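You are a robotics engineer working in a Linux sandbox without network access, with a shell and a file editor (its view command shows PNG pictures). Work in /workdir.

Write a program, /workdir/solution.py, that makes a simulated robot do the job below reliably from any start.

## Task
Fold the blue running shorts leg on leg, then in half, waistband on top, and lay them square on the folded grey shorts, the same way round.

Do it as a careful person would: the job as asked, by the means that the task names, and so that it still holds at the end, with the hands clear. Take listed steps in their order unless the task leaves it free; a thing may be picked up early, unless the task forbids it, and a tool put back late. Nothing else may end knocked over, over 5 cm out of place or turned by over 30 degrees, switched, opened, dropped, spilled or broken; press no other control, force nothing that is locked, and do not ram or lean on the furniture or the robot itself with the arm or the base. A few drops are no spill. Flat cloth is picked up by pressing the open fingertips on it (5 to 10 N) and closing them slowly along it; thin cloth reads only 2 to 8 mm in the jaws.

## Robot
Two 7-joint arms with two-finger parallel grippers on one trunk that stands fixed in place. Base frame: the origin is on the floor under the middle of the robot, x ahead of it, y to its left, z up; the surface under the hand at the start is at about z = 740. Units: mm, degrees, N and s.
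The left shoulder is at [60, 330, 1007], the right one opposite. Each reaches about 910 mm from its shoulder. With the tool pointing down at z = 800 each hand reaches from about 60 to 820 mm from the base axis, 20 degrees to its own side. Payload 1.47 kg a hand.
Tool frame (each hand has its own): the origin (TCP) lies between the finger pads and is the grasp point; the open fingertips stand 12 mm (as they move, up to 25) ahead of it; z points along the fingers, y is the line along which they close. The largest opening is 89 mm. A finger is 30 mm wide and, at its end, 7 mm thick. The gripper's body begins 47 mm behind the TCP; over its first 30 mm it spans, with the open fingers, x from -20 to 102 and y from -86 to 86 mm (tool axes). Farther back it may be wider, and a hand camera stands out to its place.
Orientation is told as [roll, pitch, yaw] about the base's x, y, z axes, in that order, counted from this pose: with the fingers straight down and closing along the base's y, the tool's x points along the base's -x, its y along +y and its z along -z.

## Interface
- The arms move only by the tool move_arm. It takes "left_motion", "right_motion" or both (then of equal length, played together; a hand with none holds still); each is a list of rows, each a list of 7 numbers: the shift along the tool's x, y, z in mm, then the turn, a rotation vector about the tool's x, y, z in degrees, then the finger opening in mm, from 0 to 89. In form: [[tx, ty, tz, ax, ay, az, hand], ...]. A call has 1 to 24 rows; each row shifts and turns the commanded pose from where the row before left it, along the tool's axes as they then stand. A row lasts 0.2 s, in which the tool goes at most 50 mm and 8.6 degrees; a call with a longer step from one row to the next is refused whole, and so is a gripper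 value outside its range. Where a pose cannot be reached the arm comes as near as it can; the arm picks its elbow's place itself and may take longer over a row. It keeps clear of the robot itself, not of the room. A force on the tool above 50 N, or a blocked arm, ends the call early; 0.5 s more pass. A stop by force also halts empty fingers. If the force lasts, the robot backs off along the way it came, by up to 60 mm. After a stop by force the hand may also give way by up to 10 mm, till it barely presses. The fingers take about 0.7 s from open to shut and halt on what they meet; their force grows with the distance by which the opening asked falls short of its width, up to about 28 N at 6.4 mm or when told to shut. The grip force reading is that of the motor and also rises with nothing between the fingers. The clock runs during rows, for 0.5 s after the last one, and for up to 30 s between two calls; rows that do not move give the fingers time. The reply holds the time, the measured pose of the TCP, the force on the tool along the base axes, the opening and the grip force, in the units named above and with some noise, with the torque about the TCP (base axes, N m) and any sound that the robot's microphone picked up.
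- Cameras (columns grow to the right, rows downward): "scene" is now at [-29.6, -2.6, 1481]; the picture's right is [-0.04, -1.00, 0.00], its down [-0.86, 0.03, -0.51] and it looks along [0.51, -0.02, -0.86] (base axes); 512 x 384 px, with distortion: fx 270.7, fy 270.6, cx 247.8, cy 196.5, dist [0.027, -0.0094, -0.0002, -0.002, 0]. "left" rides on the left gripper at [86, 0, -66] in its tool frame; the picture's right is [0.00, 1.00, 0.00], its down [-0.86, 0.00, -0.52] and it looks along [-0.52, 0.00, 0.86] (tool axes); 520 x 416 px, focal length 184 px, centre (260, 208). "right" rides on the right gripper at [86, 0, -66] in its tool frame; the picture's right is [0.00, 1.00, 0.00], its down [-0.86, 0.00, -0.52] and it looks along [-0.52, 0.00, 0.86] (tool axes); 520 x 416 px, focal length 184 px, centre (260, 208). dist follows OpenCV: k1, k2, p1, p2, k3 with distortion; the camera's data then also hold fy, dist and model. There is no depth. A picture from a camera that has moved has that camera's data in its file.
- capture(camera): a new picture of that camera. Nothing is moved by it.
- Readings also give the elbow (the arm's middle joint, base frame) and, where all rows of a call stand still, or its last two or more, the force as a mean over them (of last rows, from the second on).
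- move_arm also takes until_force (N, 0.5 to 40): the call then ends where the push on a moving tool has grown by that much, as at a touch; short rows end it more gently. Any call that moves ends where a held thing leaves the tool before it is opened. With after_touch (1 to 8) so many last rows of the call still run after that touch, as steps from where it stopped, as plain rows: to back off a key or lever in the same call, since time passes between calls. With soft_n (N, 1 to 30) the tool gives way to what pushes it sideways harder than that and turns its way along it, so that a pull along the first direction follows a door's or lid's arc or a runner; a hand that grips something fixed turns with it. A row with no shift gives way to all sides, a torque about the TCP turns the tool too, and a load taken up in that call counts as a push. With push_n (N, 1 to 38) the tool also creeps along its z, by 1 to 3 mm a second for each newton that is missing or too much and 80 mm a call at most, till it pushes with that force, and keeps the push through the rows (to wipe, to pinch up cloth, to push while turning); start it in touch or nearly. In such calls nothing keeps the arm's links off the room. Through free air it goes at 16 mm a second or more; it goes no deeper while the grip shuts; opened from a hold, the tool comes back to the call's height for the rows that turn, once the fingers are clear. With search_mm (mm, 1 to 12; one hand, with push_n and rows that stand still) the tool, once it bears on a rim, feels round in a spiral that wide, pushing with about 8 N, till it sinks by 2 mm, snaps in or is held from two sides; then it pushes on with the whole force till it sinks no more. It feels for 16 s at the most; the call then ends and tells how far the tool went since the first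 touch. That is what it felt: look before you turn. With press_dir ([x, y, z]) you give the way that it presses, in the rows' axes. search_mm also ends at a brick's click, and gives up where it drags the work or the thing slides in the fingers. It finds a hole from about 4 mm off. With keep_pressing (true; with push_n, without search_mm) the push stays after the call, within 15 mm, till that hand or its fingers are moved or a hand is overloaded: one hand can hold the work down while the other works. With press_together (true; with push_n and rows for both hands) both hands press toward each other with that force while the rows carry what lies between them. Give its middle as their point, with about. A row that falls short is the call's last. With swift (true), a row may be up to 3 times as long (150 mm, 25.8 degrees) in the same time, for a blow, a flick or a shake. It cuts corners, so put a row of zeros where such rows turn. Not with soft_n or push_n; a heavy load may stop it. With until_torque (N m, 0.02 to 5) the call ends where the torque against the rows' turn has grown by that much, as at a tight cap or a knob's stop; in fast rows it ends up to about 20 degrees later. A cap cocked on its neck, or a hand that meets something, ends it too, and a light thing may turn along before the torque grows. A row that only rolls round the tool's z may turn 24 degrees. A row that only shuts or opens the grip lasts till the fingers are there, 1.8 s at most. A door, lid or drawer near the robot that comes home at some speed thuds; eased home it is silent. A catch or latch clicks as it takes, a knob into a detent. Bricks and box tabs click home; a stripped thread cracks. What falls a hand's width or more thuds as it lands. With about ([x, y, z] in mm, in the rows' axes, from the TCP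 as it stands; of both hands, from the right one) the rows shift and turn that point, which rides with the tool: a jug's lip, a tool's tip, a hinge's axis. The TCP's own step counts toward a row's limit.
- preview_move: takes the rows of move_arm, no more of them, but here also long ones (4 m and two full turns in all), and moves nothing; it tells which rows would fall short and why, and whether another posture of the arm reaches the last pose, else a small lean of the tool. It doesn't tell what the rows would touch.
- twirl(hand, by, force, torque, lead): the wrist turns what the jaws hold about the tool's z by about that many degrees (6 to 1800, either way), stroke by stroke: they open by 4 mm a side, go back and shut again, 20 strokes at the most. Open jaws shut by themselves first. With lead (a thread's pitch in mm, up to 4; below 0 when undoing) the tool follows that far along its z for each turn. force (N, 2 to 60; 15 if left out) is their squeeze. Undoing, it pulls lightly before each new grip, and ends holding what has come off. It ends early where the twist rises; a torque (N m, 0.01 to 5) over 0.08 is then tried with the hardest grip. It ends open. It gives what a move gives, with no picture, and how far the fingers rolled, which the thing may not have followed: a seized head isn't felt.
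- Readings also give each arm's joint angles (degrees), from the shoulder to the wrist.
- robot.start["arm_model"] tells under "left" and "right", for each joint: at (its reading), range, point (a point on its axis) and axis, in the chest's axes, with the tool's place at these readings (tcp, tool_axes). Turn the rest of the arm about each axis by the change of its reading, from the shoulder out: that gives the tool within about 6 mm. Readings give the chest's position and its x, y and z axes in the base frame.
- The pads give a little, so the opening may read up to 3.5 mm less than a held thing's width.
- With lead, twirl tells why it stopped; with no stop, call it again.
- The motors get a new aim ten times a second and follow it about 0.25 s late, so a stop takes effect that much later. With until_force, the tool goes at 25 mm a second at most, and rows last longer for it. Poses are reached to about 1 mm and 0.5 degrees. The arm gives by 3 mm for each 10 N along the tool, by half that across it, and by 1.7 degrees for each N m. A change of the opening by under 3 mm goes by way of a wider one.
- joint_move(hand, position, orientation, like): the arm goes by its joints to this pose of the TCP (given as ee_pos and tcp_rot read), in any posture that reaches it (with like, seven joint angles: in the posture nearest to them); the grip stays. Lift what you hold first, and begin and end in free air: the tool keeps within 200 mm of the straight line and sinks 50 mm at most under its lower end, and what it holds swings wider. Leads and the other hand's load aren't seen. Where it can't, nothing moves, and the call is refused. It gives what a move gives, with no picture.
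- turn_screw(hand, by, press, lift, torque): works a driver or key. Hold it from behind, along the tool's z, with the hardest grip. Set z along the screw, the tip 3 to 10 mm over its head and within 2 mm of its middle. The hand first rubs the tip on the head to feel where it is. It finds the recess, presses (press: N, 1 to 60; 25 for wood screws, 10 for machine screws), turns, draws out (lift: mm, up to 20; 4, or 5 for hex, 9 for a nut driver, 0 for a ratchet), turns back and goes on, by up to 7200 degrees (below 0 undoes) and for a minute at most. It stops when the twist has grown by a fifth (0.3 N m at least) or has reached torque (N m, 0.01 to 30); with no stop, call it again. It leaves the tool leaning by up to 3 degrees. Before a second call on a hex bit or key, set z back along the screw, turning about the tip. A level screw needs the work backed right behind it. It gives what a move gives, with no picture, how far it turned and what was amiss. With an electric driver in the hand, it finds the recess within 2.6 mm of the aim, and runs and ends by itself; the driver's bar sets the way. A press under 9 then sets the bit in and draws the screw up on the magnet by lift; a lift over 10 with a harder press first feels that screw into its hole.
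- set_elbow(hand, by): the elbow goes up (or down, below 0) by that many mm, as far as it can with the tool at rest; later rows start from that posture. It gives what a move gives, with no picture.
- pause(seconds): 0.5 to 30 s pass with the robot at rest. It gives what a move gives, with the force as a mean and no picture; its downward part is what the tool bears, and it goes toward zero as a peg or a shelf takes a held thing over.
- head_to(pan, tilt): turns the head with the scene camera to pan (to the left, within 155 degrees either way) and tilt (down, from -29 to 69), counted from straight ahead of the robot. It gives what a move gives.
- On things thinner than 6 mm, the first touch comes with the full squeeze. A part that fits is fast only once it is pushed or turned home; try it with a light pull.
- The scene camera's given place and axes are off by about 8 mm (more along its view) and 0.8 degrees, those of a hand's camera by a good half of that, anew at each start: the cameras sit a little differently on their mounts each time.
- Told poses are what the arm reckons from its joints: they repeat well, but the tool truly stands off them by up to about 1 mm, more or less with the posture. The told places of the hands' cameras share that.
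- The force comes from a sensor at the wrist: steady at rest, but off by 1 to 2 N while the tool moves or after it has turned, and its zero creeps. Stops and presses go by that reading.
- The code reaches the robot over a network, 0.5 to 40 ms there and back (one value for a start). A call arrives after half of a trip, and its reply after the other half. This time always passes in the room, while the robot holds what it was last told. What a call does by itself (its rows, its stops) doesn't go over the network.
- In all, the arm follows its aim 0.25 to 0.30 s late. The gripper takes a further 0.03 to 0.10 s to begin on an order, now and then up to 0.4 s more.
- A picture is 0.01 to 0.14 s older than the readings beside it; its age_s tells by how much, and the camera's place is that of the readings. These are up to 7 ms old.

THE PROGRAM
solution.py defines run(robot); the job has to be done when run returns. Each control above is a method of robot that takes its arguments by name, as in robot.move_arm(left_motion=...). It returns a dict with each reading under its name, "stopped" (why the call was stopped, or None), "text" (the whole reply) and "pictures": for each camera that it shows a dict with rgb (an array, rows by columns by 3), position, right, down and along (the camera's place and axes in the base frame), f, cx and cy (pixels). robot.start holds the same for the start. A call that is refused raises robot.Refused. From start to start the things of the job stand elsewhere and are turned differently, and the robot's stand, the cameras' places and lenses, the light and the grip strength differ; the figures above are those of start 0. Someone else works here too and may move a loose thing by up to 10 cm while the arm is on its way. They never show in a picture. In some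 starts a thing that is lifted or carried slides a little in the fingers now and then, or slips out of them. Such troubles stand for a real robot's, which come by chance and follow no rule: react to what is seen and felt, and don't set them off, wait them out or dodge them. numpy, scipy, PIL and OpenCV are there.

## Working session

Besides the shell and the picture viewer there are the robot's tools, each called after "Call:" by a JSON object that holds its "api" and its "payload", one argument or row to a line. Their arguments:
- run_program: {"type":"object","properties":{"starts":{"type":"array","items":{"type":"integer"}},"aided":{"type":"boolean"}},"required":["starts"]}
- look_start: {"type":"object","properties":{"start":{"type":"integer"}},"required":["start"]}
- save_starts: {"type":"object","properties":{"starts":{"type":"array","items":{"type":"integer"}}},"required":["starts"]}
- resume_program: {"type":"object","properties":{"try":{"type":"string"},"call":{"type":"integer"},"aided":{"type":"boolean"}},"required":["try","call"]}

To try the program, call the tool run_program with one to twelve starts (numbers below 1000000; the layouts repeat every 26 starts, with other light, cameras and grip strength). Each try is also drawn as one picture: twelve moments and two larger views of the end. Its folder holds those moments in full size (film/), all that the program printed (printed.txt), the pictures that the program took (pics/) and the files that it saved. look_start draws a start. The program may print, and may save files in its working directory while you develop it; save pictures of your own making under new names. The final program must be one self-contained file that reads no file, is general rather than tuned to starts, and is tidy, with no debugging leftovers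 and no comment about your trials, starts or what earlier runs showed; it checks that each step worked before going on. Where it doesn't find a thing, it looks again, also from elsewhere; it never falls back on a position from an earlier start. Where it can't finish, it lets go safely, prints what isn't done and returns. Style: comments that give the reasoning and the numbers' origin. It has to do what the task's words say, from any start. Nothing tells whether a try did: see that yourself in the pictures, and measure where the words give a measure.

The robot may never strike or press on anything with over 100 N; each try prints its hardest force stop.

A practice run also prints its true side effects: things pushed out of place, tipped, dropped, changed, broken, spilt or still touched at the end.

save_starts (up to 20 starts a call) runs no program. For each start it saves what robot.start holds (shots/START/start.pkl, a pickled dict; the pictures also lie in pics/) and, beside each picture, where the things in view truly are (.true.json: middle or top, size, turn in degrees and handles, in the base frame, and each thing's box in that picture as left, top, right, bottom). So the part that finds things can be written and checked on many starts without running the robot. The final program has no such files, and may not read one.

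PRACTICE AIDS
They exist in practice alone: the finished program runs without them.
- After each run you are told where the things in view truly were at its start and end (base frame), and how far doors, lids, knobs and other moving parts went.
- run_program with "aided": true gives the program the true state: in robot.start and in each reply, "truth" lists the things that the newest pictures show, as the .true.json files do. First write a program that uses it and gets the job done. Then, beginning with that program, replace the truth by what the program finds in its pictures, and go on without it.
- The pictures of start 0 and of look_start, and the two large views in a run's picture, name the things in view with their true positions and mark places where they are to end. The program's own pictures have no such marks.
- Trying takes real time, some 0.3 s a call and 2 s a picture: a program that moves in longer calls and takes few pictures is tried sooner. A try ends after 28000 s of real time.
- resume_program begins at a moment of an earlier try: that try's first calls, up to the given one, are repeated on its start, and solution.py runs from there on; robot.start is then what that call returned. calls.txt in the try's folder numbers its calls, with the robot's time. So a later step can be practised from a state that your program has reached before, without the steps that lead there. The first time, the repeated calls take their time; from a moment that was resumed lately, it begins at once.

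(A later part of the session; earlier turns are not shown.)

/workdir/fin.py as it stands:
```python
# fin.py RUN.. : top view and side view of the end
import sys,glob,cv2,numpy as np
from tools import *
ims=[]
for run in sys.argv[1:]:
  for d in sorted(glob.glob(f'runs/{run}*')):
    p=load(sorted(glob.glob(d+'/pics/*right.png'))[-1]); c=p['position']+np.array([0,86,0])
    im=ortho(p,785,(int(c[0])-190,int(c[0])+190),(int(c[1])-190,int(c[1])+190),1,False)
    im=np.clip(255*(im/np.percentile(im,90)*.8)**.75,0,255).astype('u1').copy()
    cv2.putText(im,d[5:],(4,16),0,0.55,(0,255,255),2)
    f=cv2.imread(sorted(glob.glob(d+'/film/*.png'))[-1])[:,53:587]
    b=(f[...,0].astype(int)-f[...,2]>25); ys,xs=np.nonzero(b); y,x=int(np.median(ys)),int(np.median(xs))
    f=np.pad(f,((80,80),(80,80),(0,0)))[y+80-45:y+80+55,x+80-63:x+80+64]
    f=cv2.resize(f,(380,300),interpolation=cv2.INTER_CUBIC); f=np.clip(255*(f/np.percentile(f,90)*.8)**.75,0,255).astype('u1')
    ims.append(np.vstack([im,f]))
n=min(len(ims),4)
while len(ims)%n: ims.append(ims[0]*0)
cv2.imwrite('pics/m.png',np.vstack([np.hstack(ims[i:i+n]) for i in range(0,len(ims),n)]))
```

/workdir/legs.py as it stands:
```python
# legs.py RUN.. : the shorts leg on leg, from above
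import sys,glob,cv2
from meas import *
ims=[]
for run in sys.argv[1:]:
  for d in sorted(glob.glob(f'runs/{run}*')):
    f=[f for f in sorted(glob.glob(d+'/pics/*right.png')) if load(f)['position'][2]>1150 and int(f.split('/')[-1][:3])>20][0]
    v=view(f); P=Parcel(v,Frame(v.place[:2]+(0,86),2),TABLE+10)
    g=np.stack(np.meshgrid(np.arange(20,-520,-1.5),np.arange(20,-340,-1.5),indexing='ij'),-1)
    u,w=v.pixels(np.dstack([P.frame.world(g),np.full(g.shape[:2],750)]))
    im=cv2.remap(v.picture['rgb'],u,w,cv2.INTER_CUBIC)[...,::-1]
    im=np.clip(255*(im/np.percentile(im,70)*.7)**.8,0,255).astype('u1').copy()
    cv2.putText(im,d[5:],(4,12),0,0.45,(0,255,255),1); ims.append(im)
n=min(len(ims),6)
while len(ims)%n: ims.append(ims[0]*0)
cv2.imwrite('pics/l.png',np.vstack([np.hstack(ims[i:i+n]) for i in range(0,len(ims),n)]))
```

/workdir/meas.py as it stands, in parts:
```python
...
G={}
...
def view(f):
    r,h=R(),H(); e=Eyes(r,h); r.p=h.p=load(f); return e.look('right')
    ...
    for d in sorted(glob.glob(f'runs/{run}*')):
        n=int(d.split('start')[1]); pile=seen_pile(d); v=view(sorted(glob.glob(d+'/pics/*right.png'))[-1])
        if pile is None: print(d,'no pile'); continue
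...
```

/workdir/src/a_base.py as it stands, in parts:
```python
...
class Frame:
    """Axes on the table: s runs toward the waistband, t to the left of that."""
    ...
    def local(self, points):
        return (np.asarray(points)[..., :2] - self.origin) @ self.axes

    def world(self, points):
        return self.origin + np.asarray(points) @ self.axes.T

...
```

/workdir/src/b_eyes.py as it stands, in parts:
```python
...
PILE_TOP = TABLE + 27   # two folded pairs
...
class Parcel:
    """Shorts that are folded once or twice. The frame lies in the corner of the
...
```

```bash
cd /workdir; grep -h -o -E 'stopped in row [0-9]+[^;]*' runs/0{23,24,29,32,33,34}*/log.txt | sed -E 's/row [0-9]+//' | sort | uniq -c; grep -E 'left the|slip|gone' runs/0{23,24,29,32,33,34}*/log.txt | sed -E 's/F\[[^]]*\]//g; s/q\[[^]]*\]//g' | cut -c6-260 | head; grep -c . runs/032_start408/log.txt; grep -E 'push_n' runs/032_start408/log.txt | sed -E 's/F\[[^]]*\]//g; s/q\[[^]]*\]//g' | cut -c1-260
```

```text
      6 stopped in  (left hand): the arm was blocked (arm near the other arm)
    132 stopped in  (left hand): the force on the tool changed by as much as was asked
    146 stopped in  (right hand): the force on the tool changed by as much as was asked
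      1 stopped in  (right hand): the held thing left the tool
032_start408/log.txt:13 move_arm  push_n=7 14s t 22.2 r [282, 308, 768] [0, 0, 179]  o15.6  stopped in row 3 (right hand): the held thing left the tool; the commanded pose is now the measured one 
111
13 move_arm  push_n=7 14s t 22.2 r [282, 308, 768] [0, 0, 179]  o15.6  stopped in row 3 (right hand): the held thing left the tool; the commanded pose is now the measured one 
14 move_arm  push_n=7 11s t 23.8 r [283, 308, 767] [0, 0, 179]  o2.4  
22 move_arm  push_n=7 64s t 41.0 l [714, 200, 768] [0, 0, -178]  o6.0  
52 move_arm  push_n=7 8s t 89.5 r [502, -131, 758] [0, 0, 95]  o84.5  
55 move_arm  push_n=7 69s t 102.8 l [484, 96, 769] [-1, 52, 94]  o7.2  
56 move_arm  push_n=7 44s t 107.2 r [504, -130, 771] [-1, 0, 95]  o11.5  
```

Call:
{"api": "run_program", "payload": {
  "starts": [506,507,508,509,510,511,512,513,514,515,516,517],
  "aided": false
}}

```text
start 506: the program ran to its end; ended at 138 s after 70 calls; force stops 0; side effects: none; picture: runs/035_start506/film.png
truly, at the start (base frame, mm): blue running shorts middle [503.0, 10.0, 743.0], its own corners (two of the hem, then the upper outer ends) [[254.0, 319.0, 746.0], [276.0, -315.0, 746.0], [751.0, -180.0, 747.0], [737.0, 212.0, 751.0]], the middle of its top edge [745.0, 18.0, 742.0], 100% lying open
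truly, at the end (base frame, mm): blue running shorts middle [542.0, -498.0, 781.0], its own corners (two of the hem, then the upper outer ends) [[591.0, -672.0, 774.0], [611.0, -675.0, 786.0], [691.0, -552.0, 774.0], [687.0, -555.0, 789.0]], the middle of its top edge [693.0, -367.0, 790.0], 31% lying open; folded grey shorts middle [553.0, -519.0, 764.0], turned -93.0 degrees; folded black shorts middle [548.0, -513.0, 748.0], turned -95.0 degrees

start 507: the program ran to its end; ended at 129 s after 70 calls; force stops 0; side effects: none; picture: runs/035_start507/film.png
truly, at the start (base frame, mm): blue running shorts middle [503.0, 10.0, 743.0], its own corners (two of the hem, then the upper outer ends) [[254.0, 319.0, 746.0], [276.0, -315.0, 746.0], [751.0, -180.0, 747.0], [737.0, 212.0, 751.0]], the middle of its top edge [745.0, 18.0, 742.0], 100% lying open; folded grey shorts middle [434.0, -533.0, 764.0], turned -92.0 degrees; folded black shorts middle [428.0, -527.0, 748.0], turned -95.0 degrees
truly, at the end (base frame, mm): blue running shorts middle [418.0, -510.0, 781.0], its own corners (two of the hem, then the upper outer ends) [[478.0, -678.0, 774.0], [508.0, -665.0, 779.0], [565.0, -569.0, 774.0], [563.0, -574.0, 787.0]], the middle of its top edge [571.0, -388.0, 792.0], 31% lying open; folded grey shorts middle [434.0, -533.0, 764.0], turned -92.0 degrees; folded black shorts middle [428.0, -527.0, 748.0], turned -95.0 degrees

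start 508: the program ran to its end; ended at 132 s after 70 calls; force stops 0; side effects: none; picture: runs/035_start508/film.png
truly, at the start (base frame, mm): blue running shorts middle [503.0, 60.0, 743.0], its own corners (two of the hem, then the upper outer ends) [[254.0, 369.0, 746.0], [276.0, -265.0, 746.0], [751.0, -130.0, 747.0], [737.0, 262.0, 751.0]], the middle of its top edge [745.0, 68.0, 742.0], 100% lying open; folded grey shorts middle [495.0, -484.0, 764.0], turned -85.0 degrees; folded black shorts middle [488.0, -479.0, 748.0], turned -87.0 degrees
truly, at the end (base frame, mm): blue running shorts middle [480.0, -467.0, 781.0], its own corners (two of the hem, then the upper outer ends) [[567.0, -635.0, 775.0], [577.0, -623.0, 784.0], [637.0, -501.0, 775.0], [632.0, -509.0, 787.0]], the middle of its top edge [616.0, -324.0, 793.0], 32% lying open; folded grey shorts middle [495.0, -484.0, 764.0], turned -85.0 degrees; folded black shorts middle [488.0, -479.0, 748.0], turned -87.0 degrees

start 509: the program ran to its end; ended at 137 s after 70 calls; force stops 0; side effects: none; picture: runs/035_start509/film.png
truly, at the start (base frame, mm): blue running shorts middle [503.0, -40.0, 743.0], its own corners (two of the hem, then the upper outer ends) [[254.0, 269.0, 746.0], [276.0, -365.0, 746.0], [751.0, -230.0, 747.0], [737.0, 162.0, 751.0]], the middle of its top edge [745.0, -32.0, 742.0], 100% lying open; folded grey shorts middle [444.0, -581.0, 764.0], turned -96.0 degrees; folded black shorts middle [439.0, -575.0, 748.0], turned -99.0 degrees
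truly, at the end (base frame, mm): blue running shorts middle [433.0, -558.0, 781.0], its own corners (two of the hem, then the upper outer ends) [[480.0, -718.0, 773.0], [507.0, -724.0, 787.0], [575.0, -625.0, 774.0], [574.0, -627.0, 788.0]], the middle of its top edge [592.0, -441.0, 790.0], 31% lying open; folded grey shorts middle [444.0, -581.0, 764.0], turned -96.0 degrees; folded black shorts middle [439.0, -575.0, 748.0], turned -99.0 degrees

start 510: the program ran to its end; ended at 134 s after 70 calls; force stops 0; side effects: none; picture: runs/035_start510/film.png
truly, at the start (base frame, mm): blue running shorts middle [503.0, 10.0, 743.0], its own corners (two of the hem, then the upper outer ends) [[254.0, 319.0, 746.0], [276.0, -315.0, 746.0], [751.0, -180.0, 747.0], [737.0, 212.0, 751.0]], the middle of its top edge [745.0, 18.0, 742.0], 100% lying open; folded grey shorts middle [496.0, -515.0, 764.0], turned -98.0 degrees; folded black shorts middle [490.0, -509.0, 748.0], turned -101.0 degrees
truly, at the end (base frame, mm): blue running shorts middle [489.0, -491.0, 781.0], its own corners (two of the hem, then the upper outer ends) [[532.0, -675.0, 774.0], [551.0, -662.0, 777.0], [638.0, -557.0, 772.0], [624.0, -565.0, 792.0]], the middle of its top edge [649.0, -380.0, 796.0], 31% lying open; folded grey shorts middle [496.0, -515.0, 764.0], turned -98.0 degrees; folded black shorts middle [490.0, -509.0, 748.0], turned -101.0 degrees

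start 511: the program ran to its end; ended at 138 s after 72 calls; force stops 0; side effects: none; picture: runs/035_start511/film.png
truly, at the start (base frame, mm): blue running shorts middle [503.0, 10.0, 743.0], its own corners (two of the hem, then the upper outer ends) [[254.0, 319.0, 746.0], [276.0, -315.0, 746.0], [751.0, -180.0, 747.0], [737.0, 212.0, 751.0]], the middle of its top edge [745.0, 18.0, 742.0], 100% lying open; folded grey shorts middle [417.0, -522.0, 764.0], turned -82.0 degrees; folded black shorts middle [410.0, -518.0, 748.0], turned -85.0 degrees
truly, at the end (base frame, mm): blue running shorts middle [399.0, -505.0, 782.0], its own corners (two of the hem, then the upper outer ends) [[477.0, -645.0, 776.0], [511.0, -650.0, 774.0], [555.0, -538.0, 776.0], [552.0, -543.0, 789.0]], the middle of its top edge [530.0, -357.0, 791.0], 31% lying open; folded grey shorts middle [417.0, -522.0, 764.0], turned -82.0 degrees; folded black shorts middle [410.0, -518.0, 748.0], turned -85.0 degrees

start 512: the program ran to its end; ended at 130 s after 70 calls; force stops 0; side effects: none; picture: runs/035_start512/film.png
truly, at the start (base frame, mm): blue running shorts middle [503.0, 10.0, 743.0], its own corners (two of the hem, then the upper outer ends) [[254.0, 319.0, 746.0], [276.0, -315.0, 746.0], [751.0, -180.0, 747.0], [737.0, 212.0, 751.0]], the middle of its top edge [745.0, 18.0, 742.0], 100% lying open; folded grey shorts middle [472.0, -523.0, 764.0], turned -71.0 degrees; folded black shorts middle [464.0, -520.0, 748.0], turned -74.0 degrees
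truly, at the end (base frame, mm): blue running shorts middle [451.0, -510.0, 781.0], its own corners (two of the hem, then the upper outer ends) [[575.0, -643.0, 774.0], [592.0, -626.0, 779.0], [607.0, -510.0, 775.0], [607.0, -520.0, 787.0]], the middle of its top edge [550.0, -341.0, 792.0], 31% lying open; folded grey shorts middle [471.0, -523.0, 764.0], turned -71.0 degrees; folded black shorts middle [464.0, -520.0, 748.0], turned -74.0 degrees

start 513: the program ran to its end; ended at 127 s after 70 calls; force stops 0; side effects: none; picture: runs/035_start513/film.png
truly, at the start (base frame, mm): blue running shorts middle [503.0, -90.0, 743.0], its own corners (two of the hem, then the upper outer ends) [[254.0, 219.0, 746.0], [276.0, -415.0, 746.0], [751.0, -280.0, 747.0], [737.0, 112.0, 751.0]], the middle of its top edge [745.0, -82.0, 742.0], 100% lying open
truly, at the end (base frame, mm): blue running shorts middle [501.0, -592.0, 781.0], its own corners (two of the hem, then the upper outer ends) [[576.0, -752.0, 773.0], [617.0, -733.0, 775.0], [656.0, -627.0, 774.0], [654.0, -632.0, 786.0]], the middle of its top edge [634.0, -446.0, 791.0], 32% lying open; folded grey shorts middle [518.0, -612.0, 764.0], turned -84.0 degrees; folded black shorts middle [511.0, -607.0, 748.0], turned -86.0 degrees

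start 514: the program ran to its end; ended at 136 s after 70 calls; force stops 0; side effects: none; picture: runs/035_start514/film.png
truly, at the start (base frame, mm): blue running shorts middle [503.0, 10.0, 743.0], its own corners (two of the hem, then the upper outer ends) [[254.0, 319.0, 746.0], [276.0, -315.0, 746.0], [751.0, -180.0, 747.0], [737.0, 212.0, 751.0]], the middle of its top edge [745.0, 18.0, 742.0], 100% lying open
truly, at the end (base frame, mm): blue running shorts middle [456.0, -507.0, 781.0], its own corners (two of the hem, then the upper outer ends) [[551.0, -666.0, 773.0], [568.0, -648.0, 777.0], [610.0, -542.0, 773.0], [605.0, -549.0, 790.0]], the middle of its top edge [584.0, -363.0, 794.0], 31% lying open; folded grey shorts middle [470.0, -526.0, 764.0], turned -83.0 degrees; folded black shorts middle [464.0, -522.0, 748.0], turned -86.0 degrees

start 515: the program ran to its end; ended at 134 s after 70 calls; force stops 0; side effects: none; picture: runs/035_start515/film.png
truly, at the start (base frame, mm): blue running shorts middle [503.0, 110.0, 743.0], its own corners (two of the hem, then the upper outer ends) [[254.0, 419.0, 746.0], [276.0, -215.0, 746.0], [751.0, -80.0, 747.0], [737.0, 312.0, 751.0]], the middle of its top edge [745.0, 118.0, 742.0], 100% lying open; folded grey shorts middle [409.0, -404.0, 764.0], turned -90.0 degrees; folded black shorts middle [403.0, -398.0, 748.0], turned -93.0 degrees
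truly, at the end (base frame, mm): blue running shorts middle [395.0, -381.0, 781.0], its own corners (two of the hem, then the upper outer ends) [[459.0, -522.0, 773.0], [491.0, -538.0, 785.0], [543.0, -436.0, 775.0], [539.0, -438.0, 788.0]], the middle of its top edge [542.0, -252.0, 791.0], 30% lying open; folded grey shorts middle [409.0, -404.0, 764.0], turned -90.0 degrees; folded black shorts middle [403.0, -398.0, 748.0], turned -93.0 degrees

start 516: the program ran to its end; ended at 144 s after 70 calls; force stops 0; side effects: none; picture: runs/035_start516/film.png
truly, at the start (base frame, mm): blue running shorts middle [503.0, 10.0, 743.0], its own corners (two of the hem, then the upper outer ends) [[254.0, 319.0, 746.0], [276.0, -315.0, 746.0], [751.0, -180.0, 747.0], [737.0, 212.0, 751.0]], the middle of its top edge [745.0, 18.0, 742.0], 100% lying open; folded grey shorts middle [501.0, -519.0, 764.0], turned -76.0 degrees; folded black shorts middle [494.0, -515.0, 748.0], turned -78.0 degrees
truly, at the end (base frame, mm): blue running shorts middle [480.0, -505.0, 782.0], its own corners (two of the hem, then the upper outer ends) [[586.0, -639.0, 773.0], [610.0, -637.0, 769.0], [639.0, -520.0, 776.0], [635.0, -519.0, 792.0]], the middle of its top edge [589.0, -338.0, 788.0], 31% lying open; folded grey shorts middle [501.0, -519.0, 764.0], turned -76.0 degrees; folded black shorts middle [494.0, -515.0, 748.0], turned -78.0 degrees

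start 517: the program ran to its end; ended at 130 s after 70 calls; force stops 0; side effects: none; picture: runs/035_start517/film.png
truly, at the start (base frame, mm): blue running shorts middle [503.0, 10.0, 743.0], its own corners (two of the hem, then the upper outer ends) [[254.0, 319.0, 746.0], [276.0, -315.0, 746.0], [751.0, -180.0, 747.0], [737.0, 212.0, 751.0]], the middle of its top edge [745.0, 18.0, 742.0], 100% lying open; folded grey shorts middle [403.0, -515.0, 764.0], turned -91.0 degrees; folded black shorts middle [397.0, -509.0, 748.0], turned -94.0 degrees
truly, at the end (base frame, mm): blue running shorts middle [395.0, -497.0, 781.0], its own corners (two of the hem, then the upper outer ends) [[460.0, -679.0, 766.0], [472.0, -661.0, 779.0], [541.0, -548.0, 772.0], [537.0, -566.0, 785.0]], the middle of its top edge [542.0, -376.0, 795.0], 31% lying open; folded grey shorts middle [403.0, -515.0, 764.0], turned -91.0 degrees; folded black shorts middle [397.0, -509.0, 748.0], turned -94.0 degrees
```

```bash
cd /workdir; cp solution.py dev/final_035.py; sed -i 's/pile=seen_pile(d); v=view/pile=Frame(*G[n%26]) if os.environ.get("TRUE") else seen_pile(d); v=view/' meas.py; TRUE=1 python3 meas.py 035; python3 fin.py 035; python3 legs.py 035; cat runs/035*/printed.txt; diff <(cut -d' ' -f4 runs/035_start511/calls.txt) <(cut -d' ' -f4 runs/035_start512/calls.txt)
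```

```text
035           near right far left|dL  dW |wbL wbR hem|nearL nearR|leftF leftN hip|poly hull area
art506  12     2    2    2    7    0    5   -2    4    6   -5    6    9    7    8   13   13   74 [554.0, -519.0] -3
art507  13   -10    8   -6   11    4    3   -6   -8    6  -15  -10   -3   11   -0   15   15   74 [434.0, -533.0] -2
art508  14     6   -2    2   -9   -4   -7    2    4    8   -3    6   -5   -9   -0   13   13   72 [495.0, -484.0] 5
art509  15     6    8    2    3   -4   -5   -4    4   16   -3    6    3    3    6   16   11   72 [444, -581] -6
art510  16     4    8   10   11    6    3    0   12   12    1    6   13   11    6   13   13   74 [496, -515] -8
art511  17    -0   10    0    1    0   -9    0    0   16   -9    4   -3    1   -0   16   10   71 [417, -522] 8
art512  18     2    4   -2   -3   -4   -7   -2   -4   18   -7    4   -3   -3   -2   18   14   72 [472.0, -523.0] 19
art513  19     4    6    2    3   -2   -3    0    4   24   -5    6    3    3    6   24   12   74 [518.0, -612.0] 6
art514  20     8   10    0    7   -8   -3    0    0   20   -1   10   -1    7   -2   20   12   72 [470.0, -526.0] 7
art515  21     0   18   -4   -1   -4  -19   -4   -4   18   -9    4    3   -3    6   18   10   71 [409.0, -404.0] 0
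art516  22    -2    6   -6   -1   -4   -7   -8   -4   14  -11    2   -3   -1    4   14   10   71 [501.0, -519.0] 14
art517  23     8   -0    4    1   -4    1    4    2   10    7    8   -3    1   -8    9    9   72 [403, -515] -1
mean           2    6    0    3   -2   -4   -2    1   14   -5    4    1    2    2   16   12   72
sd             5    5    4    6    4    6    3    5    5    6    5    5    6    5    4    2    1
66d65
< joint_move
```

View /workdir/pics/m.png

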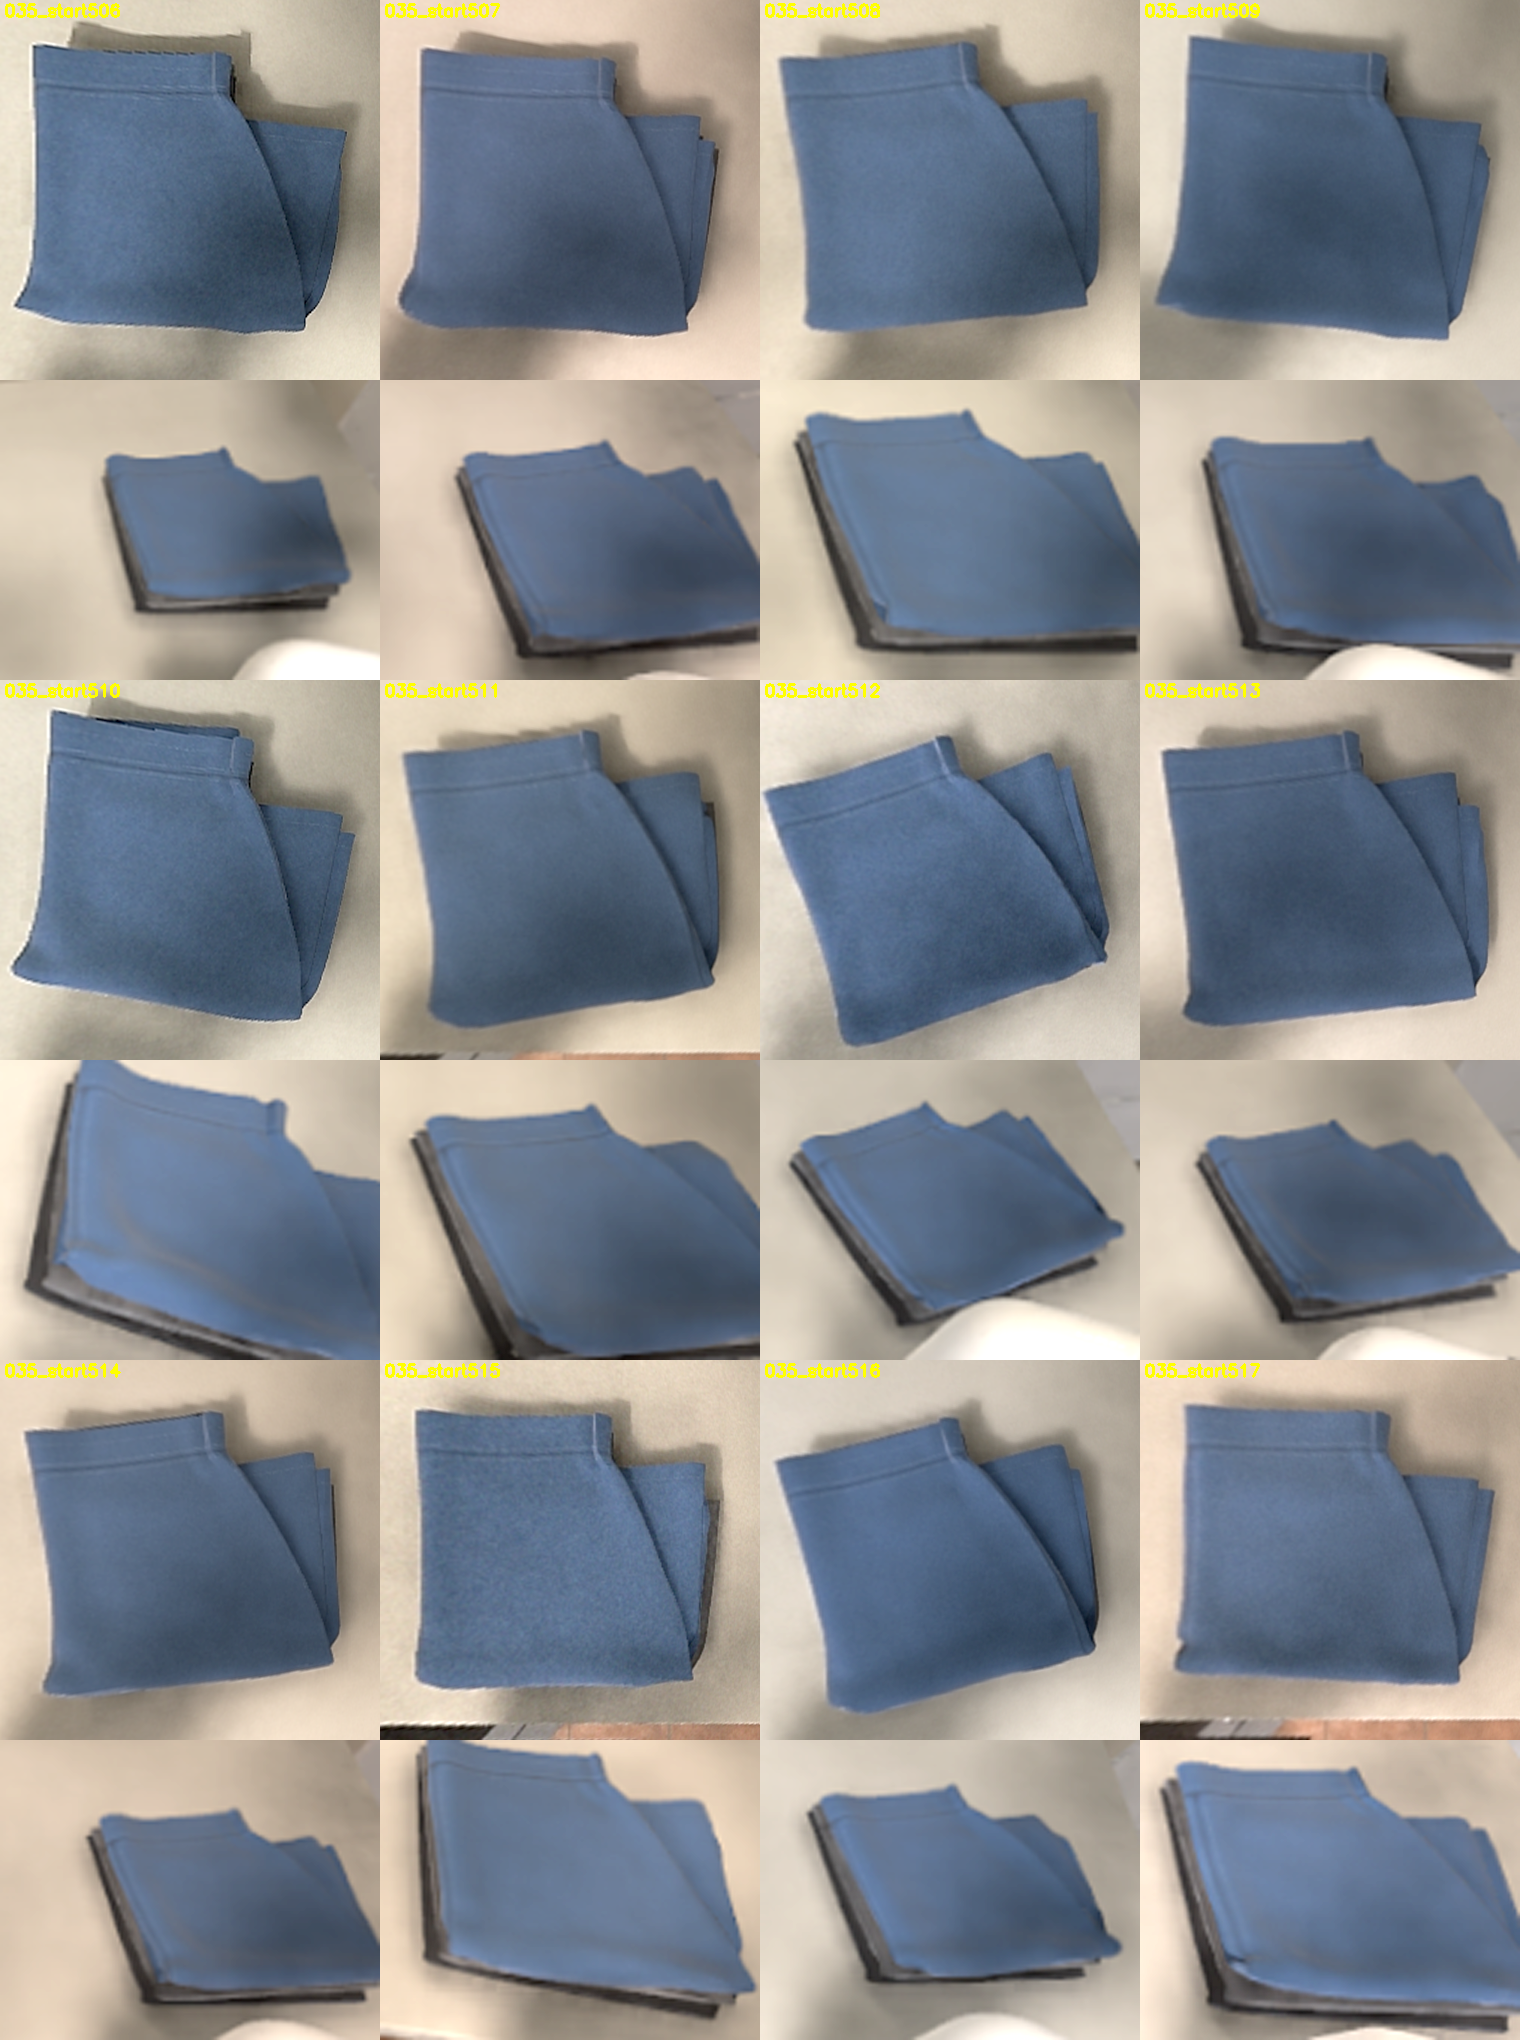

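View /workdir/pics/l.png

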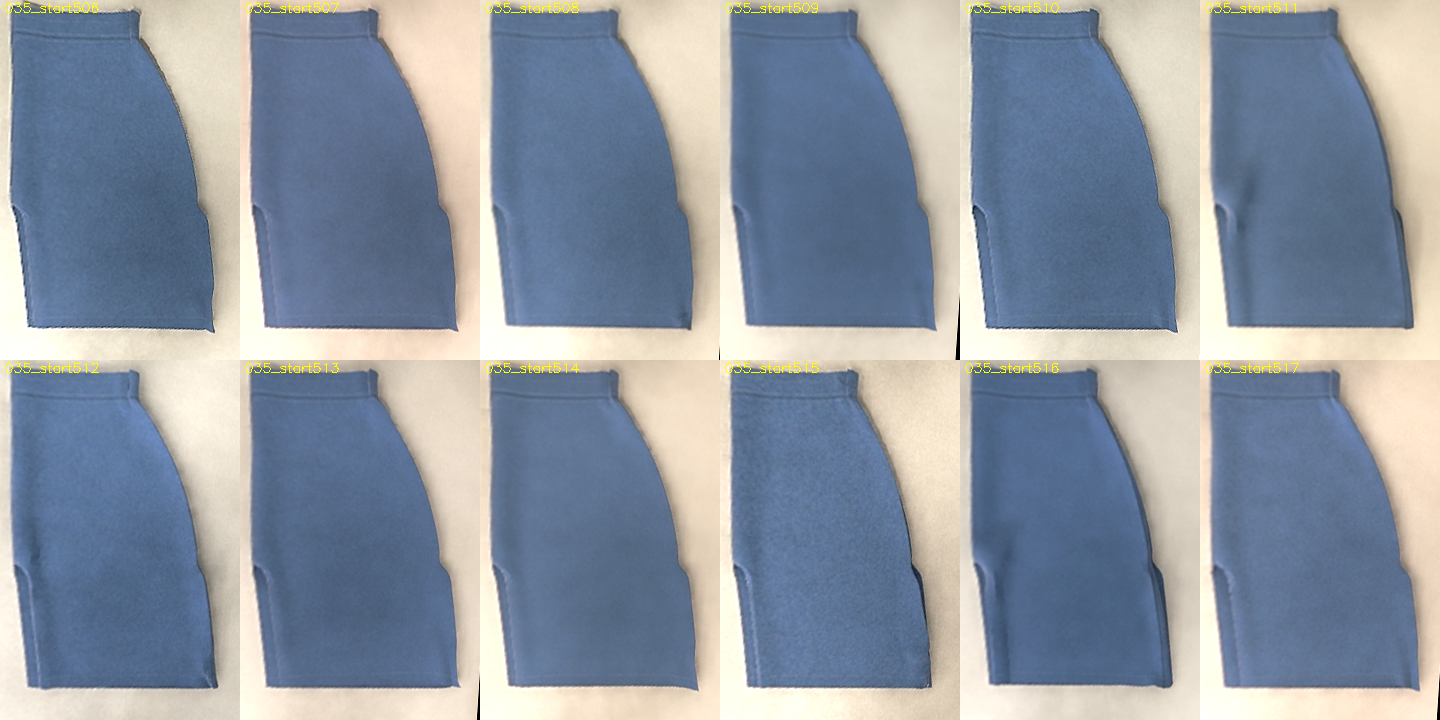

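```bash
cd /workdir; cat > ear.py <<'EOF'
import sys
from meas import *
A=[];PL=[];PN=[]
for run in sys.argv[1:]:
  for d in sorted(glob.glob(f'runs/{run}*')):
    n=int(d.split('start')[1]); pile=Frame(*G[n%26]); v=view(sorted(glob.glob(d+'/pics/*right.png'))[-1])
    P=Parcel(v,pile,PILE_TOP+15); s,t=pile.local(P.frame.world(P.rim)).T
    L=np.array([t[np.abs(s-x)<6].max() for x in np.linspace(s.min()+12,s.max()-14,14)])
    N=np.array([s[np.abs(t-x)<6].min() for x in np.linspace(t.max()-16,-110,14)])
    ear=t[s<-60].max()-np.median(L); wb=t[s>60].max()-np.median(L); en=np.median(N)-s.min()
    A.append((ear,wb,en)); PL.append(L-np.median(L)); PN.append(N-np.median(N))
    if max(A[-1])>11: print(d[5:],n%26,np.array(A[-1]),PL[-1])
A=np.array(A); print(len(A),'ear left, waistband left, near: mean',A.mean(0),'sd',A.std(0),'max',A.max(0)); print(np.mean(PL,0),np.mean(PN,0))
EOF
python3 ear.py 032 033 034 035
```

```text
032_start404 14 [11.  1.  5.] [ 7. 11.  5.  1. -1. -3. -3. -3. -3. -3. -1.  1.  1.  1.]
034_start446 4 [14.  2.  4.] [14. 14.  6.  2. -2. -2. -2. -2. -2. -2.  0.  0.  2.  2.]
034_start459 17 [15.  1.  2.] [ 7. 13. 11.  7.  3.  1. -1. -1. -1. -1. -1. -1. -1.  1.]
034_start479 11 [13. -3.  6.] [11.  9.  7.  5.  3.  1.  1. -1. -1. -1. -3. -3. -5. -5.]
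035_start507 13 [18.  0.  4.] [12. 18. 12.  4.  0. -0. -2. -2. -2. -2. -0.  0.  0. -0.]
035_start514 20 [15.  3.  0.] [15.  9.  3.  1. -3. -3. -3. -3. -3. -1. -1.  1.  1.  3.]
46 ear left, waistband left, near: mean [6. 3. 3.] sd [4. 3. 2.] max [18.  9.  8.]
[ 6.  5.  1. -1. -2. -3. -2. -2. -1.  0.  1.  1.  2.  3.] [ 2. -0. -0. -0. -0.  0.  0.  0.  0. -0. -1. -2. -1.  0.]
```

```bash
cd /workdir && ls && cmp solution.py dev/final_035.py && wc solution.py && cat solution.py | head -330
```

```text
build.sh
cmp.py
dev
ear.py
elb.py
ends.py
fin.py
final.sh
hang.py
legs.py
meas.py
mont.py
ov.py
pics
runs
shots
show.sh
solution.py
src
start0
tools.py
tops.py
trace.py
zoom.py
 1028  6446 50614 solution.py
"""Fold the blue shorts leg on leg, then in half, and lay them on the grey ones.

Lengths are in mm, angles in degrees, forces in N, all in the base frame.
"""
import cv2
import numpy as np
from scipy import ndimage, optimize
from scipy.spatial.transform import Rotation

HANDS = ("left", "right")
TABLE = 740.0                       # height of the table top, as the task gives it
FREE_AIR = TABLE + 200              # joint moves may sink 50 mm and swing the 110 mm wide hand
UP = np.array([0.0, 0.0, 1.0])
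DOWN = np.diag([-1.0, 1.0, -1.0])   # tool axes (columns) at roll, pitch and yaw 0


class Unfinished(Exception):
    """A step did not work; the text says which."""


# ------------------------------------------------------------------ geometry

def turn(vector):
    return Rotation.from_rotvec(vector, degrees=True).as_matrix()


def tool(yaw, lean=0.0, toward=0.0):
    """Tool axes: fingers down and turned by yaw, then leant to point toward a bearing."""
    b = np.radians(toward)
    return turn(lean * np.array([np.sin(b), -np.cos(b), 0])) @ turn(yaw * UP) @ DOWN


def grip_pose(point, axes, corner=0):
    """The TCP pose that puts the nearly shut fingertips at a point.

    The tips stand 25 mm ahead of the TCP and are 30 mm wide; a leaning hand
    touches with one of their corners (+1: the one on the camera's side).
    """
    return np.asarray(point, float) - axes @ [15.0 * corner, 0, 25], axes


def bearing(vector):
    return np.degrees(np.arctan2(vector[1], vector[0]))


class Frame:
    """Axes on the table: s runs toward the waistband, t to the left of that."""

    def __init__(self, origin, angle):
        self.origin = np.array(origin[:2], float)
        self.angle = (angle + 180) % 360 - 180
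        self.axes = turn(angle * UP)[:2, :2]

    def at(self, s, t, z):
        return np.append(self.origin + self.axes @ [s, t], z)

    def way(self, s, t, z=0.0):
        return np.append(self.axes @ [s, t], z)

    def local(self, points):
        return (np.asarray(points)[..., :2] - self.origin) @ self.axes

    def world(self, points):
        return self.origin + np.asarray(points) @ self.axes.T

    def moved(self, s, t, angle=0.0):
        return Frame(self.at(s, t, 0), self.angle + angle)


# ---------------------------------------------------------------------- arms

class Arm:
    """Kinematics of one arm, from the model that the robot hands over."""

    def __init__(self, start, hand):
        model = start["arm_model"][hand]
        chest = np.array(start["chest axes"], float).T
        place = np.array(start["chest position"], float)
        self.side = 1 if hand == "left" else -1
        self.shoulder = np.array([60.0, 330.0 * self.side, 1007.0])
        self.at, self.range = np.array(model["at"]), np.array(model["range"])
        self.axis = np.array(model["axis"]) @ chest.T
        self.axis /= np.linalg.norm(self.axis, axis=1)[:, None]
        self.point = np.array(model["point"]) @ chest.T + place
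        self.tcp = chest @ model["tcp"] + place
        self.axes = chest @ np.array(model["tool_axes"]).T

    def forward(self, joints):
        rot, shift, points, axes = np.eye(3), np.zeros(3), [], []
        for axis, point, angle in zip(self.axis, self.point, joints - self.at):
            points.append(rot @ point + shift)
            axes.append(rot @ axis)
            step = turn(axis * angle)
            shift, rot = rot @ (point - step @ point) + shift, rot @ step
        return rot @ self.tcp + shift, rot @ self.axes, np.array(points), np.array(axes)

    def posture(self, pose):
        """Joint angles for a pose with the elbow straight up (third joint at 0).

        That posture leaves the shoulder and the wrist far from their limits for
        the rows that follow. Damped least squares; 300 mm weigh as one radian.
        """
        best = None
        for roll in (-120, 0, 120):
            joints = np.array([-self.side * bearing(pose[0] - self.shoulder), 20, 0, 90, 0, 70, roll])
            for _ in range(60):
                tcp, rot, points, axes = self.forward(joints)
                error = np.r_[(pose[0] - tcp) / 300, Rotation.from_matrix(pose[1] @ rot.T).as_rotvec(),
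                              -0.1 * np.radians(joints[2])]
                jac = np.vstack([np.cross(axes, tcp - points).T / 300, axes.T, 0.1 * np.eye(7)[2]])
                step = np.degrees(np.linalg.solve(jac.T @ jac + 1e-3 * np.eye(7), jac.T @ error))
                joints = np.clip(joints + step / max(1, np.abs(step).max() / 15),
                                 self.range[:, 0] + 2, self.range[:, 1] - 2)
                if np.abs(step).max() < 0.05:
                    break
            cost = np.linalg.norm(error) + 1e-5 * abs(joints[6])
            if best is None or cost < best[0]:
                best = cost, joints
        return best[1]

    def slack(self, pose):
        """How much farther the arm could stretch at a pose (below 0: out of reach).

        In the arm's model the wrist's middle joint lies 247 mm behind the TCP and
        76 mm to its side, and at most 649 mm from the shoulder.
        """
        along = pose[1][:, 2]
        way = pose[0] - 247 * along - self.shoulder
        ahead = way @ along
        return 649 - np.hypot(ahead, np.linalg.norm(way - ahead * along) - 76)

    def crowded(self, pose):
        """Whether the wrist comes too near the other shoulder: the robot stops it at about 135 mm."""
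        return np.linalg.norm(pose[0] - 247 * pose[1][:, 2] - self.shoulder * [1, -1, 1]) < 155

    def pulled_in(self, place, axes):
        """The same pose, or one just enough nearer to the shoulder to be in reach."""
        while self.slack((place, axes)) < 10:
            place = place + 0.02 * (self.shoulder - place) * [1, 1, 0]
        return place, axes


class Hands:
    """Moves both hands through poses (TCP, axes) given in the base frame."""

    def __init__(self, robot):
        self.robot = robot
        self.arms = {hand: Arm(robot.start, hand) for hand in HANDS}
        self.reading = robot.start
        self.asked = {hand: min(89.0, self.opening(hand)) for hand in HANDS}

    def pose(self, hand):
        rot = Rotation.from_euler("xyz", self.reading[hand + "_tcp_rot"], degrees=True)
        return np.array(self.reading[hand + "_ee_pos"], float), rot.as_matrix() @ DOWN

    def opening(self, hand):
        return float(self.reading[hand + "_opening"])

    def holds(self, hand):
        """Shut fingers read 0 when empty, give or take one step of the reading (0.3 mm)."""
        return self.asked[hand] == 0 and self.opening(hand) > 0.5

    def rows(self, paths, step, swivel=7.5, least=1):
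        """Rows that take each hand along its list of poses, all in step."""
        rows = {hand: [] for hand in paths}
        tracks = {hand: [self.pose(hand)] + list(path) for hand, path in paths.items()}
        for i in range(len(next(iter(paths.values())))):
            legs = {hand: (track[i][1], track[i + 1][0] - track[i][0],
                           Rotation.from_matrix(track[i][1].T @ track[i + 1][1]).as_rotvec(degrees=True))
                    for hand, track in tracks.items()}
            count = int(np.ceil(max(max(least, np.linalg.norm(shift) / step, np.linalg.norm(rot) / swivel)
                                    for _, shift, rot in legs.values())))
            for hand, (axes, shift, rot) in legs.items():
                for k in range(count):
                    local = (axes @ turn(rot * k / count)).T @ shift / count
                    rows[hand].append([*local.tolist(), *(rot / count).tolist(), self.asked[hand]])
        return rows

    def play(self, rows, **options):
        """Send rows, 24 to a call; tells whether all of them ran."""
        for i in range(0, len(next(iter(rows.values()))), 24):
            self.reading = self.robot.move_arm(
                **{hand + "_motion": rows[hand][i:i + 24] for hand in rows}, **options)
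            if self.reading["stopped"]:
                return False
        return True

    def move(self, step=40, **paths):
        """Follow the paths at up to step mm a row; tells whether the hands arrived."""
        return self.play(self.rows(paths, step)) and all(
            np.linalg.norm(self.pose(hand)[0] - path[-1][0]) < 15 for hand, path in paths.items())

    def reaches(self, **paths):
        rows = self.rows(paths, 4000, 179)
        reply = self.robot.preview_move(**{hand + "_motion": rows[hand] for hand in rows})
        return "every row is in reach" in reply["text"]

    def fingers(self, opening, hands, count=3, **options):
        """Take the fingers evenly to an opening in so many rows."""
        rows = {hand: [[0.0] * 6 + [float(np.clip(width, 0, 89))]
                       for width in np.linspace(self.opening(hand), opening, count + 1)[1:]]
                for hand in hands}
        self.asked.update({hand: float(opening) for hand in hands})
        return self.play(rows, **options)

    def swing(self, hand, pose):
        """Take an empty hand to a pose in free air, in the elbow-up posture."""
        arm = self.arms[hand]

        def raised(place, axes):
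            return arm.pulled_in(np.append(place[:2], max(place[2], FREE_AIR)), axes)

        def by_joints(goal):
            angles = Rotation.from_matrix(goal[1] @ DOWN.T).as_euler("xyz", degrees=True)
            try:
                self.reading = self.robot.joint_move(
                    hand=hand, position=goal[0].tolist(), orientation=angles.tolist(),
                    like=arm.posture(goal).tolist())
            except self.robot.Refused:
                return False
            return np.linalg.norm(self.pose(hand)[0] - goal[0]) < 10

        def by_stages():
            """The planner may find no way for a long move, so offer it shorter ones."""
            for share, height in ((0.5, 1000), (0.25, 1080), (0.75, 950)):
                place = self.pose(hand)[0] * (1 - share) + pose[0] * share
                if by_joints((np.array([max(place[0], 400), place[1], height]), pose[1])) and by_joints(above):
                    return True
            return self.reaches(**{hand: [above]}) and self.move(**{hand: [above]})

        above = raised(*pose)
        if self.pose(hand)[0][2] < FREE_AIR - 5:
            self.move(**{hand: [raised(*self.pose(hand))]})
        if not (by_joints(above) or by_stages()):
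            raise Unfinished(f"the {hand} hand found no way to {np.round(pose[0])}")
        if np.linalg.norm(above[0] - pose[0]) > 1:
            self.move(**{hand: [pose]})

    def touch(self, hand, pose):
        """Feel down onto the cloth, at a pose whose fingertips lie on the surface below it."""
        place, axes = pose
        self.move(**{hand: [(place + 36 * UP, axes)]})
        self.play(self.rows({hand: [(place - 12 * UP, axes)]}, 10), until_force=4)

    def press(self, hand, opening, count, **options):
        """Press straight down with 7 N, the middle of the 5 to 10 N that the task advises."""
        down = -UP @ self.pose(hand)[1]
        return self.fingers(opening, [hand], count, push_n=7, press_dir=down.tolist(), **options)

    def gather(self, hand):
        """Shut the pressing fingers by about 8 mm a row; gives the thickness between them."""
        # Cloth that springs aside between the fingers can end the call early.
        for _ in range(4):
            if self.press(hand, 0, max(2, round(self.opening(hand) / 8))):
                break
        return self.opening(hand)

# -------------------------------------------------------------------- vision

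class View:
    """One picture, with what is needed to lay it out on a level plane."""

    def __init__(self, picture, place, axes, blue_from, opening):
        self.picture, self.place, self.axes = picture, place, axes
        rgb = cv2.GaussianBlur(picture["rgb"].astype(np.float32), (0, 0), 0.7) + 8
        self.blueness = np.log(rgb[..., 2] / rgb[..., 0]) - blue_from
        self.light = np.log(rgb.mean(2))
        self.clear = np.ones(self.light.shape, np.float32)
        if opening is not None:
            # A hand's own fingers and body, outlined in its pictures with 10 px to spare.
            tip = 0.92 * opening + 30
            for side in (-1, 1):
                finger = [(max(0, 0.7 * opening - 12), 220), (tip, 220), (tip + 170, 370), (260, 400),
                          (260, 416), (0, 416), (0, 355), (max(0, 0.7 * opening - 12), 355)]
                cv2.fillPoly(self.clear, [np.int32([(260 + side * u, v) for u, v in finger])], 0)

    def pixels(self, points):
        local = (points - self.place) @ self.axes.T
        depth = np.maximum(local[..., 2], 1.0)
        x, y = local[..., 0] / depth, local[..., 1] / depth
        r2 = x * x + y * y
        if self.picture.get("dist") is not None:
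            k1, k2, p1, p2, k3 = self.picture["dist"]
            gain = 1 + r2 * (k1 + r2 * (k2 + r2 * k3))
            x, y = (x * gain + 2 * p1 * x * y + p2 * (r2 + 2 * x * x),
                    y * gain + p1 * (r2 + 2 * y * y) + 2 * p2 * x * y)
        u = self.picture["cx"] + self.picture["f"] * x
        v = self.picture["cy"] + self.picture.get("fy", self.picture["f"]) * y
        ahead = r2 < 3.5  # the lens model only holds out to the picture's corners
        return np.where(ahead, u, -9).astype(np.float32), np.where(ahead, v, -9).astype(np.float32)


class Map:
    """A view laid out on the plane at height z, in a square round a frame's origin."""

    def __init__(self, view, frame, z, reach, cell=2.0):
        self.frame, self.cell = frame, cell
        self.ticks = np.arange(-reach, reach + cell / 2, cell)
        self.grid = np.stack(np.meshgrid(self.ticks, self.ticks, indexing="ij"), -1)
        u, v = view.pixels(np.dstack([frame.world(self.grid), np.full(self.grid.shape[:2], z)]))
        self.seen = cv2.remap(view.clear, u, v, cv2.INTER_LINEAR) > 0.99
        self.light = cv2.remap(view.light, u, v, cv2.INTER_LINEAR)
        self.blue = self.seen & (cv2.remap(view.blueness, u, v, cv2.INTER_LINEAR) > 0)

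    def cloth(self):
        """Mask of the largest blue patch, or None if there is none of 30 cm2."""
        labels, count = ndimage.label(ndimage.binary_opening(self.blue, iterations=1))
        sizes = np.bincount(labels.ravel(), minlength=2)[1:]
        if sizes.max() * self.cell ** 2 < 3000:
            return None
        return ndimage.binary_fill_holes(labels == 1 + sizes.argmax())

    def outline(self, mask):
        """The rim of a mask as (s, t) points, and which of them are true edges and not
        just the border of what the camera sees."""
        rims, _ = cv2.findContours(mask.astype(np.uint8), cv2.RETR_EXTERNAL, cv2.CHAIN_APPROX_NONE)
        cols, rows = max(rims, key=len)[:, 0].T
        return self.grid[rows, cols], ndimage.binary_erosion(self.seen, iterations=3)[rows, cols]


class Eyes:
    """Takes pictures, with each hand camera's mounting error taken out."""

    def __init__(self, robot, hands):
        self.robot, self.hands = robot, hands
        self.mount = {}       # hand -> (shift along the camera's axes, roll, quality of the fit)
        self.blue_from = {}   # camera -> log(blue / red) above which a pixel is blue cloth

    def look(self, camera):
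        picture = self.robot.capture(camera=camera)["pictures"][camera]
```

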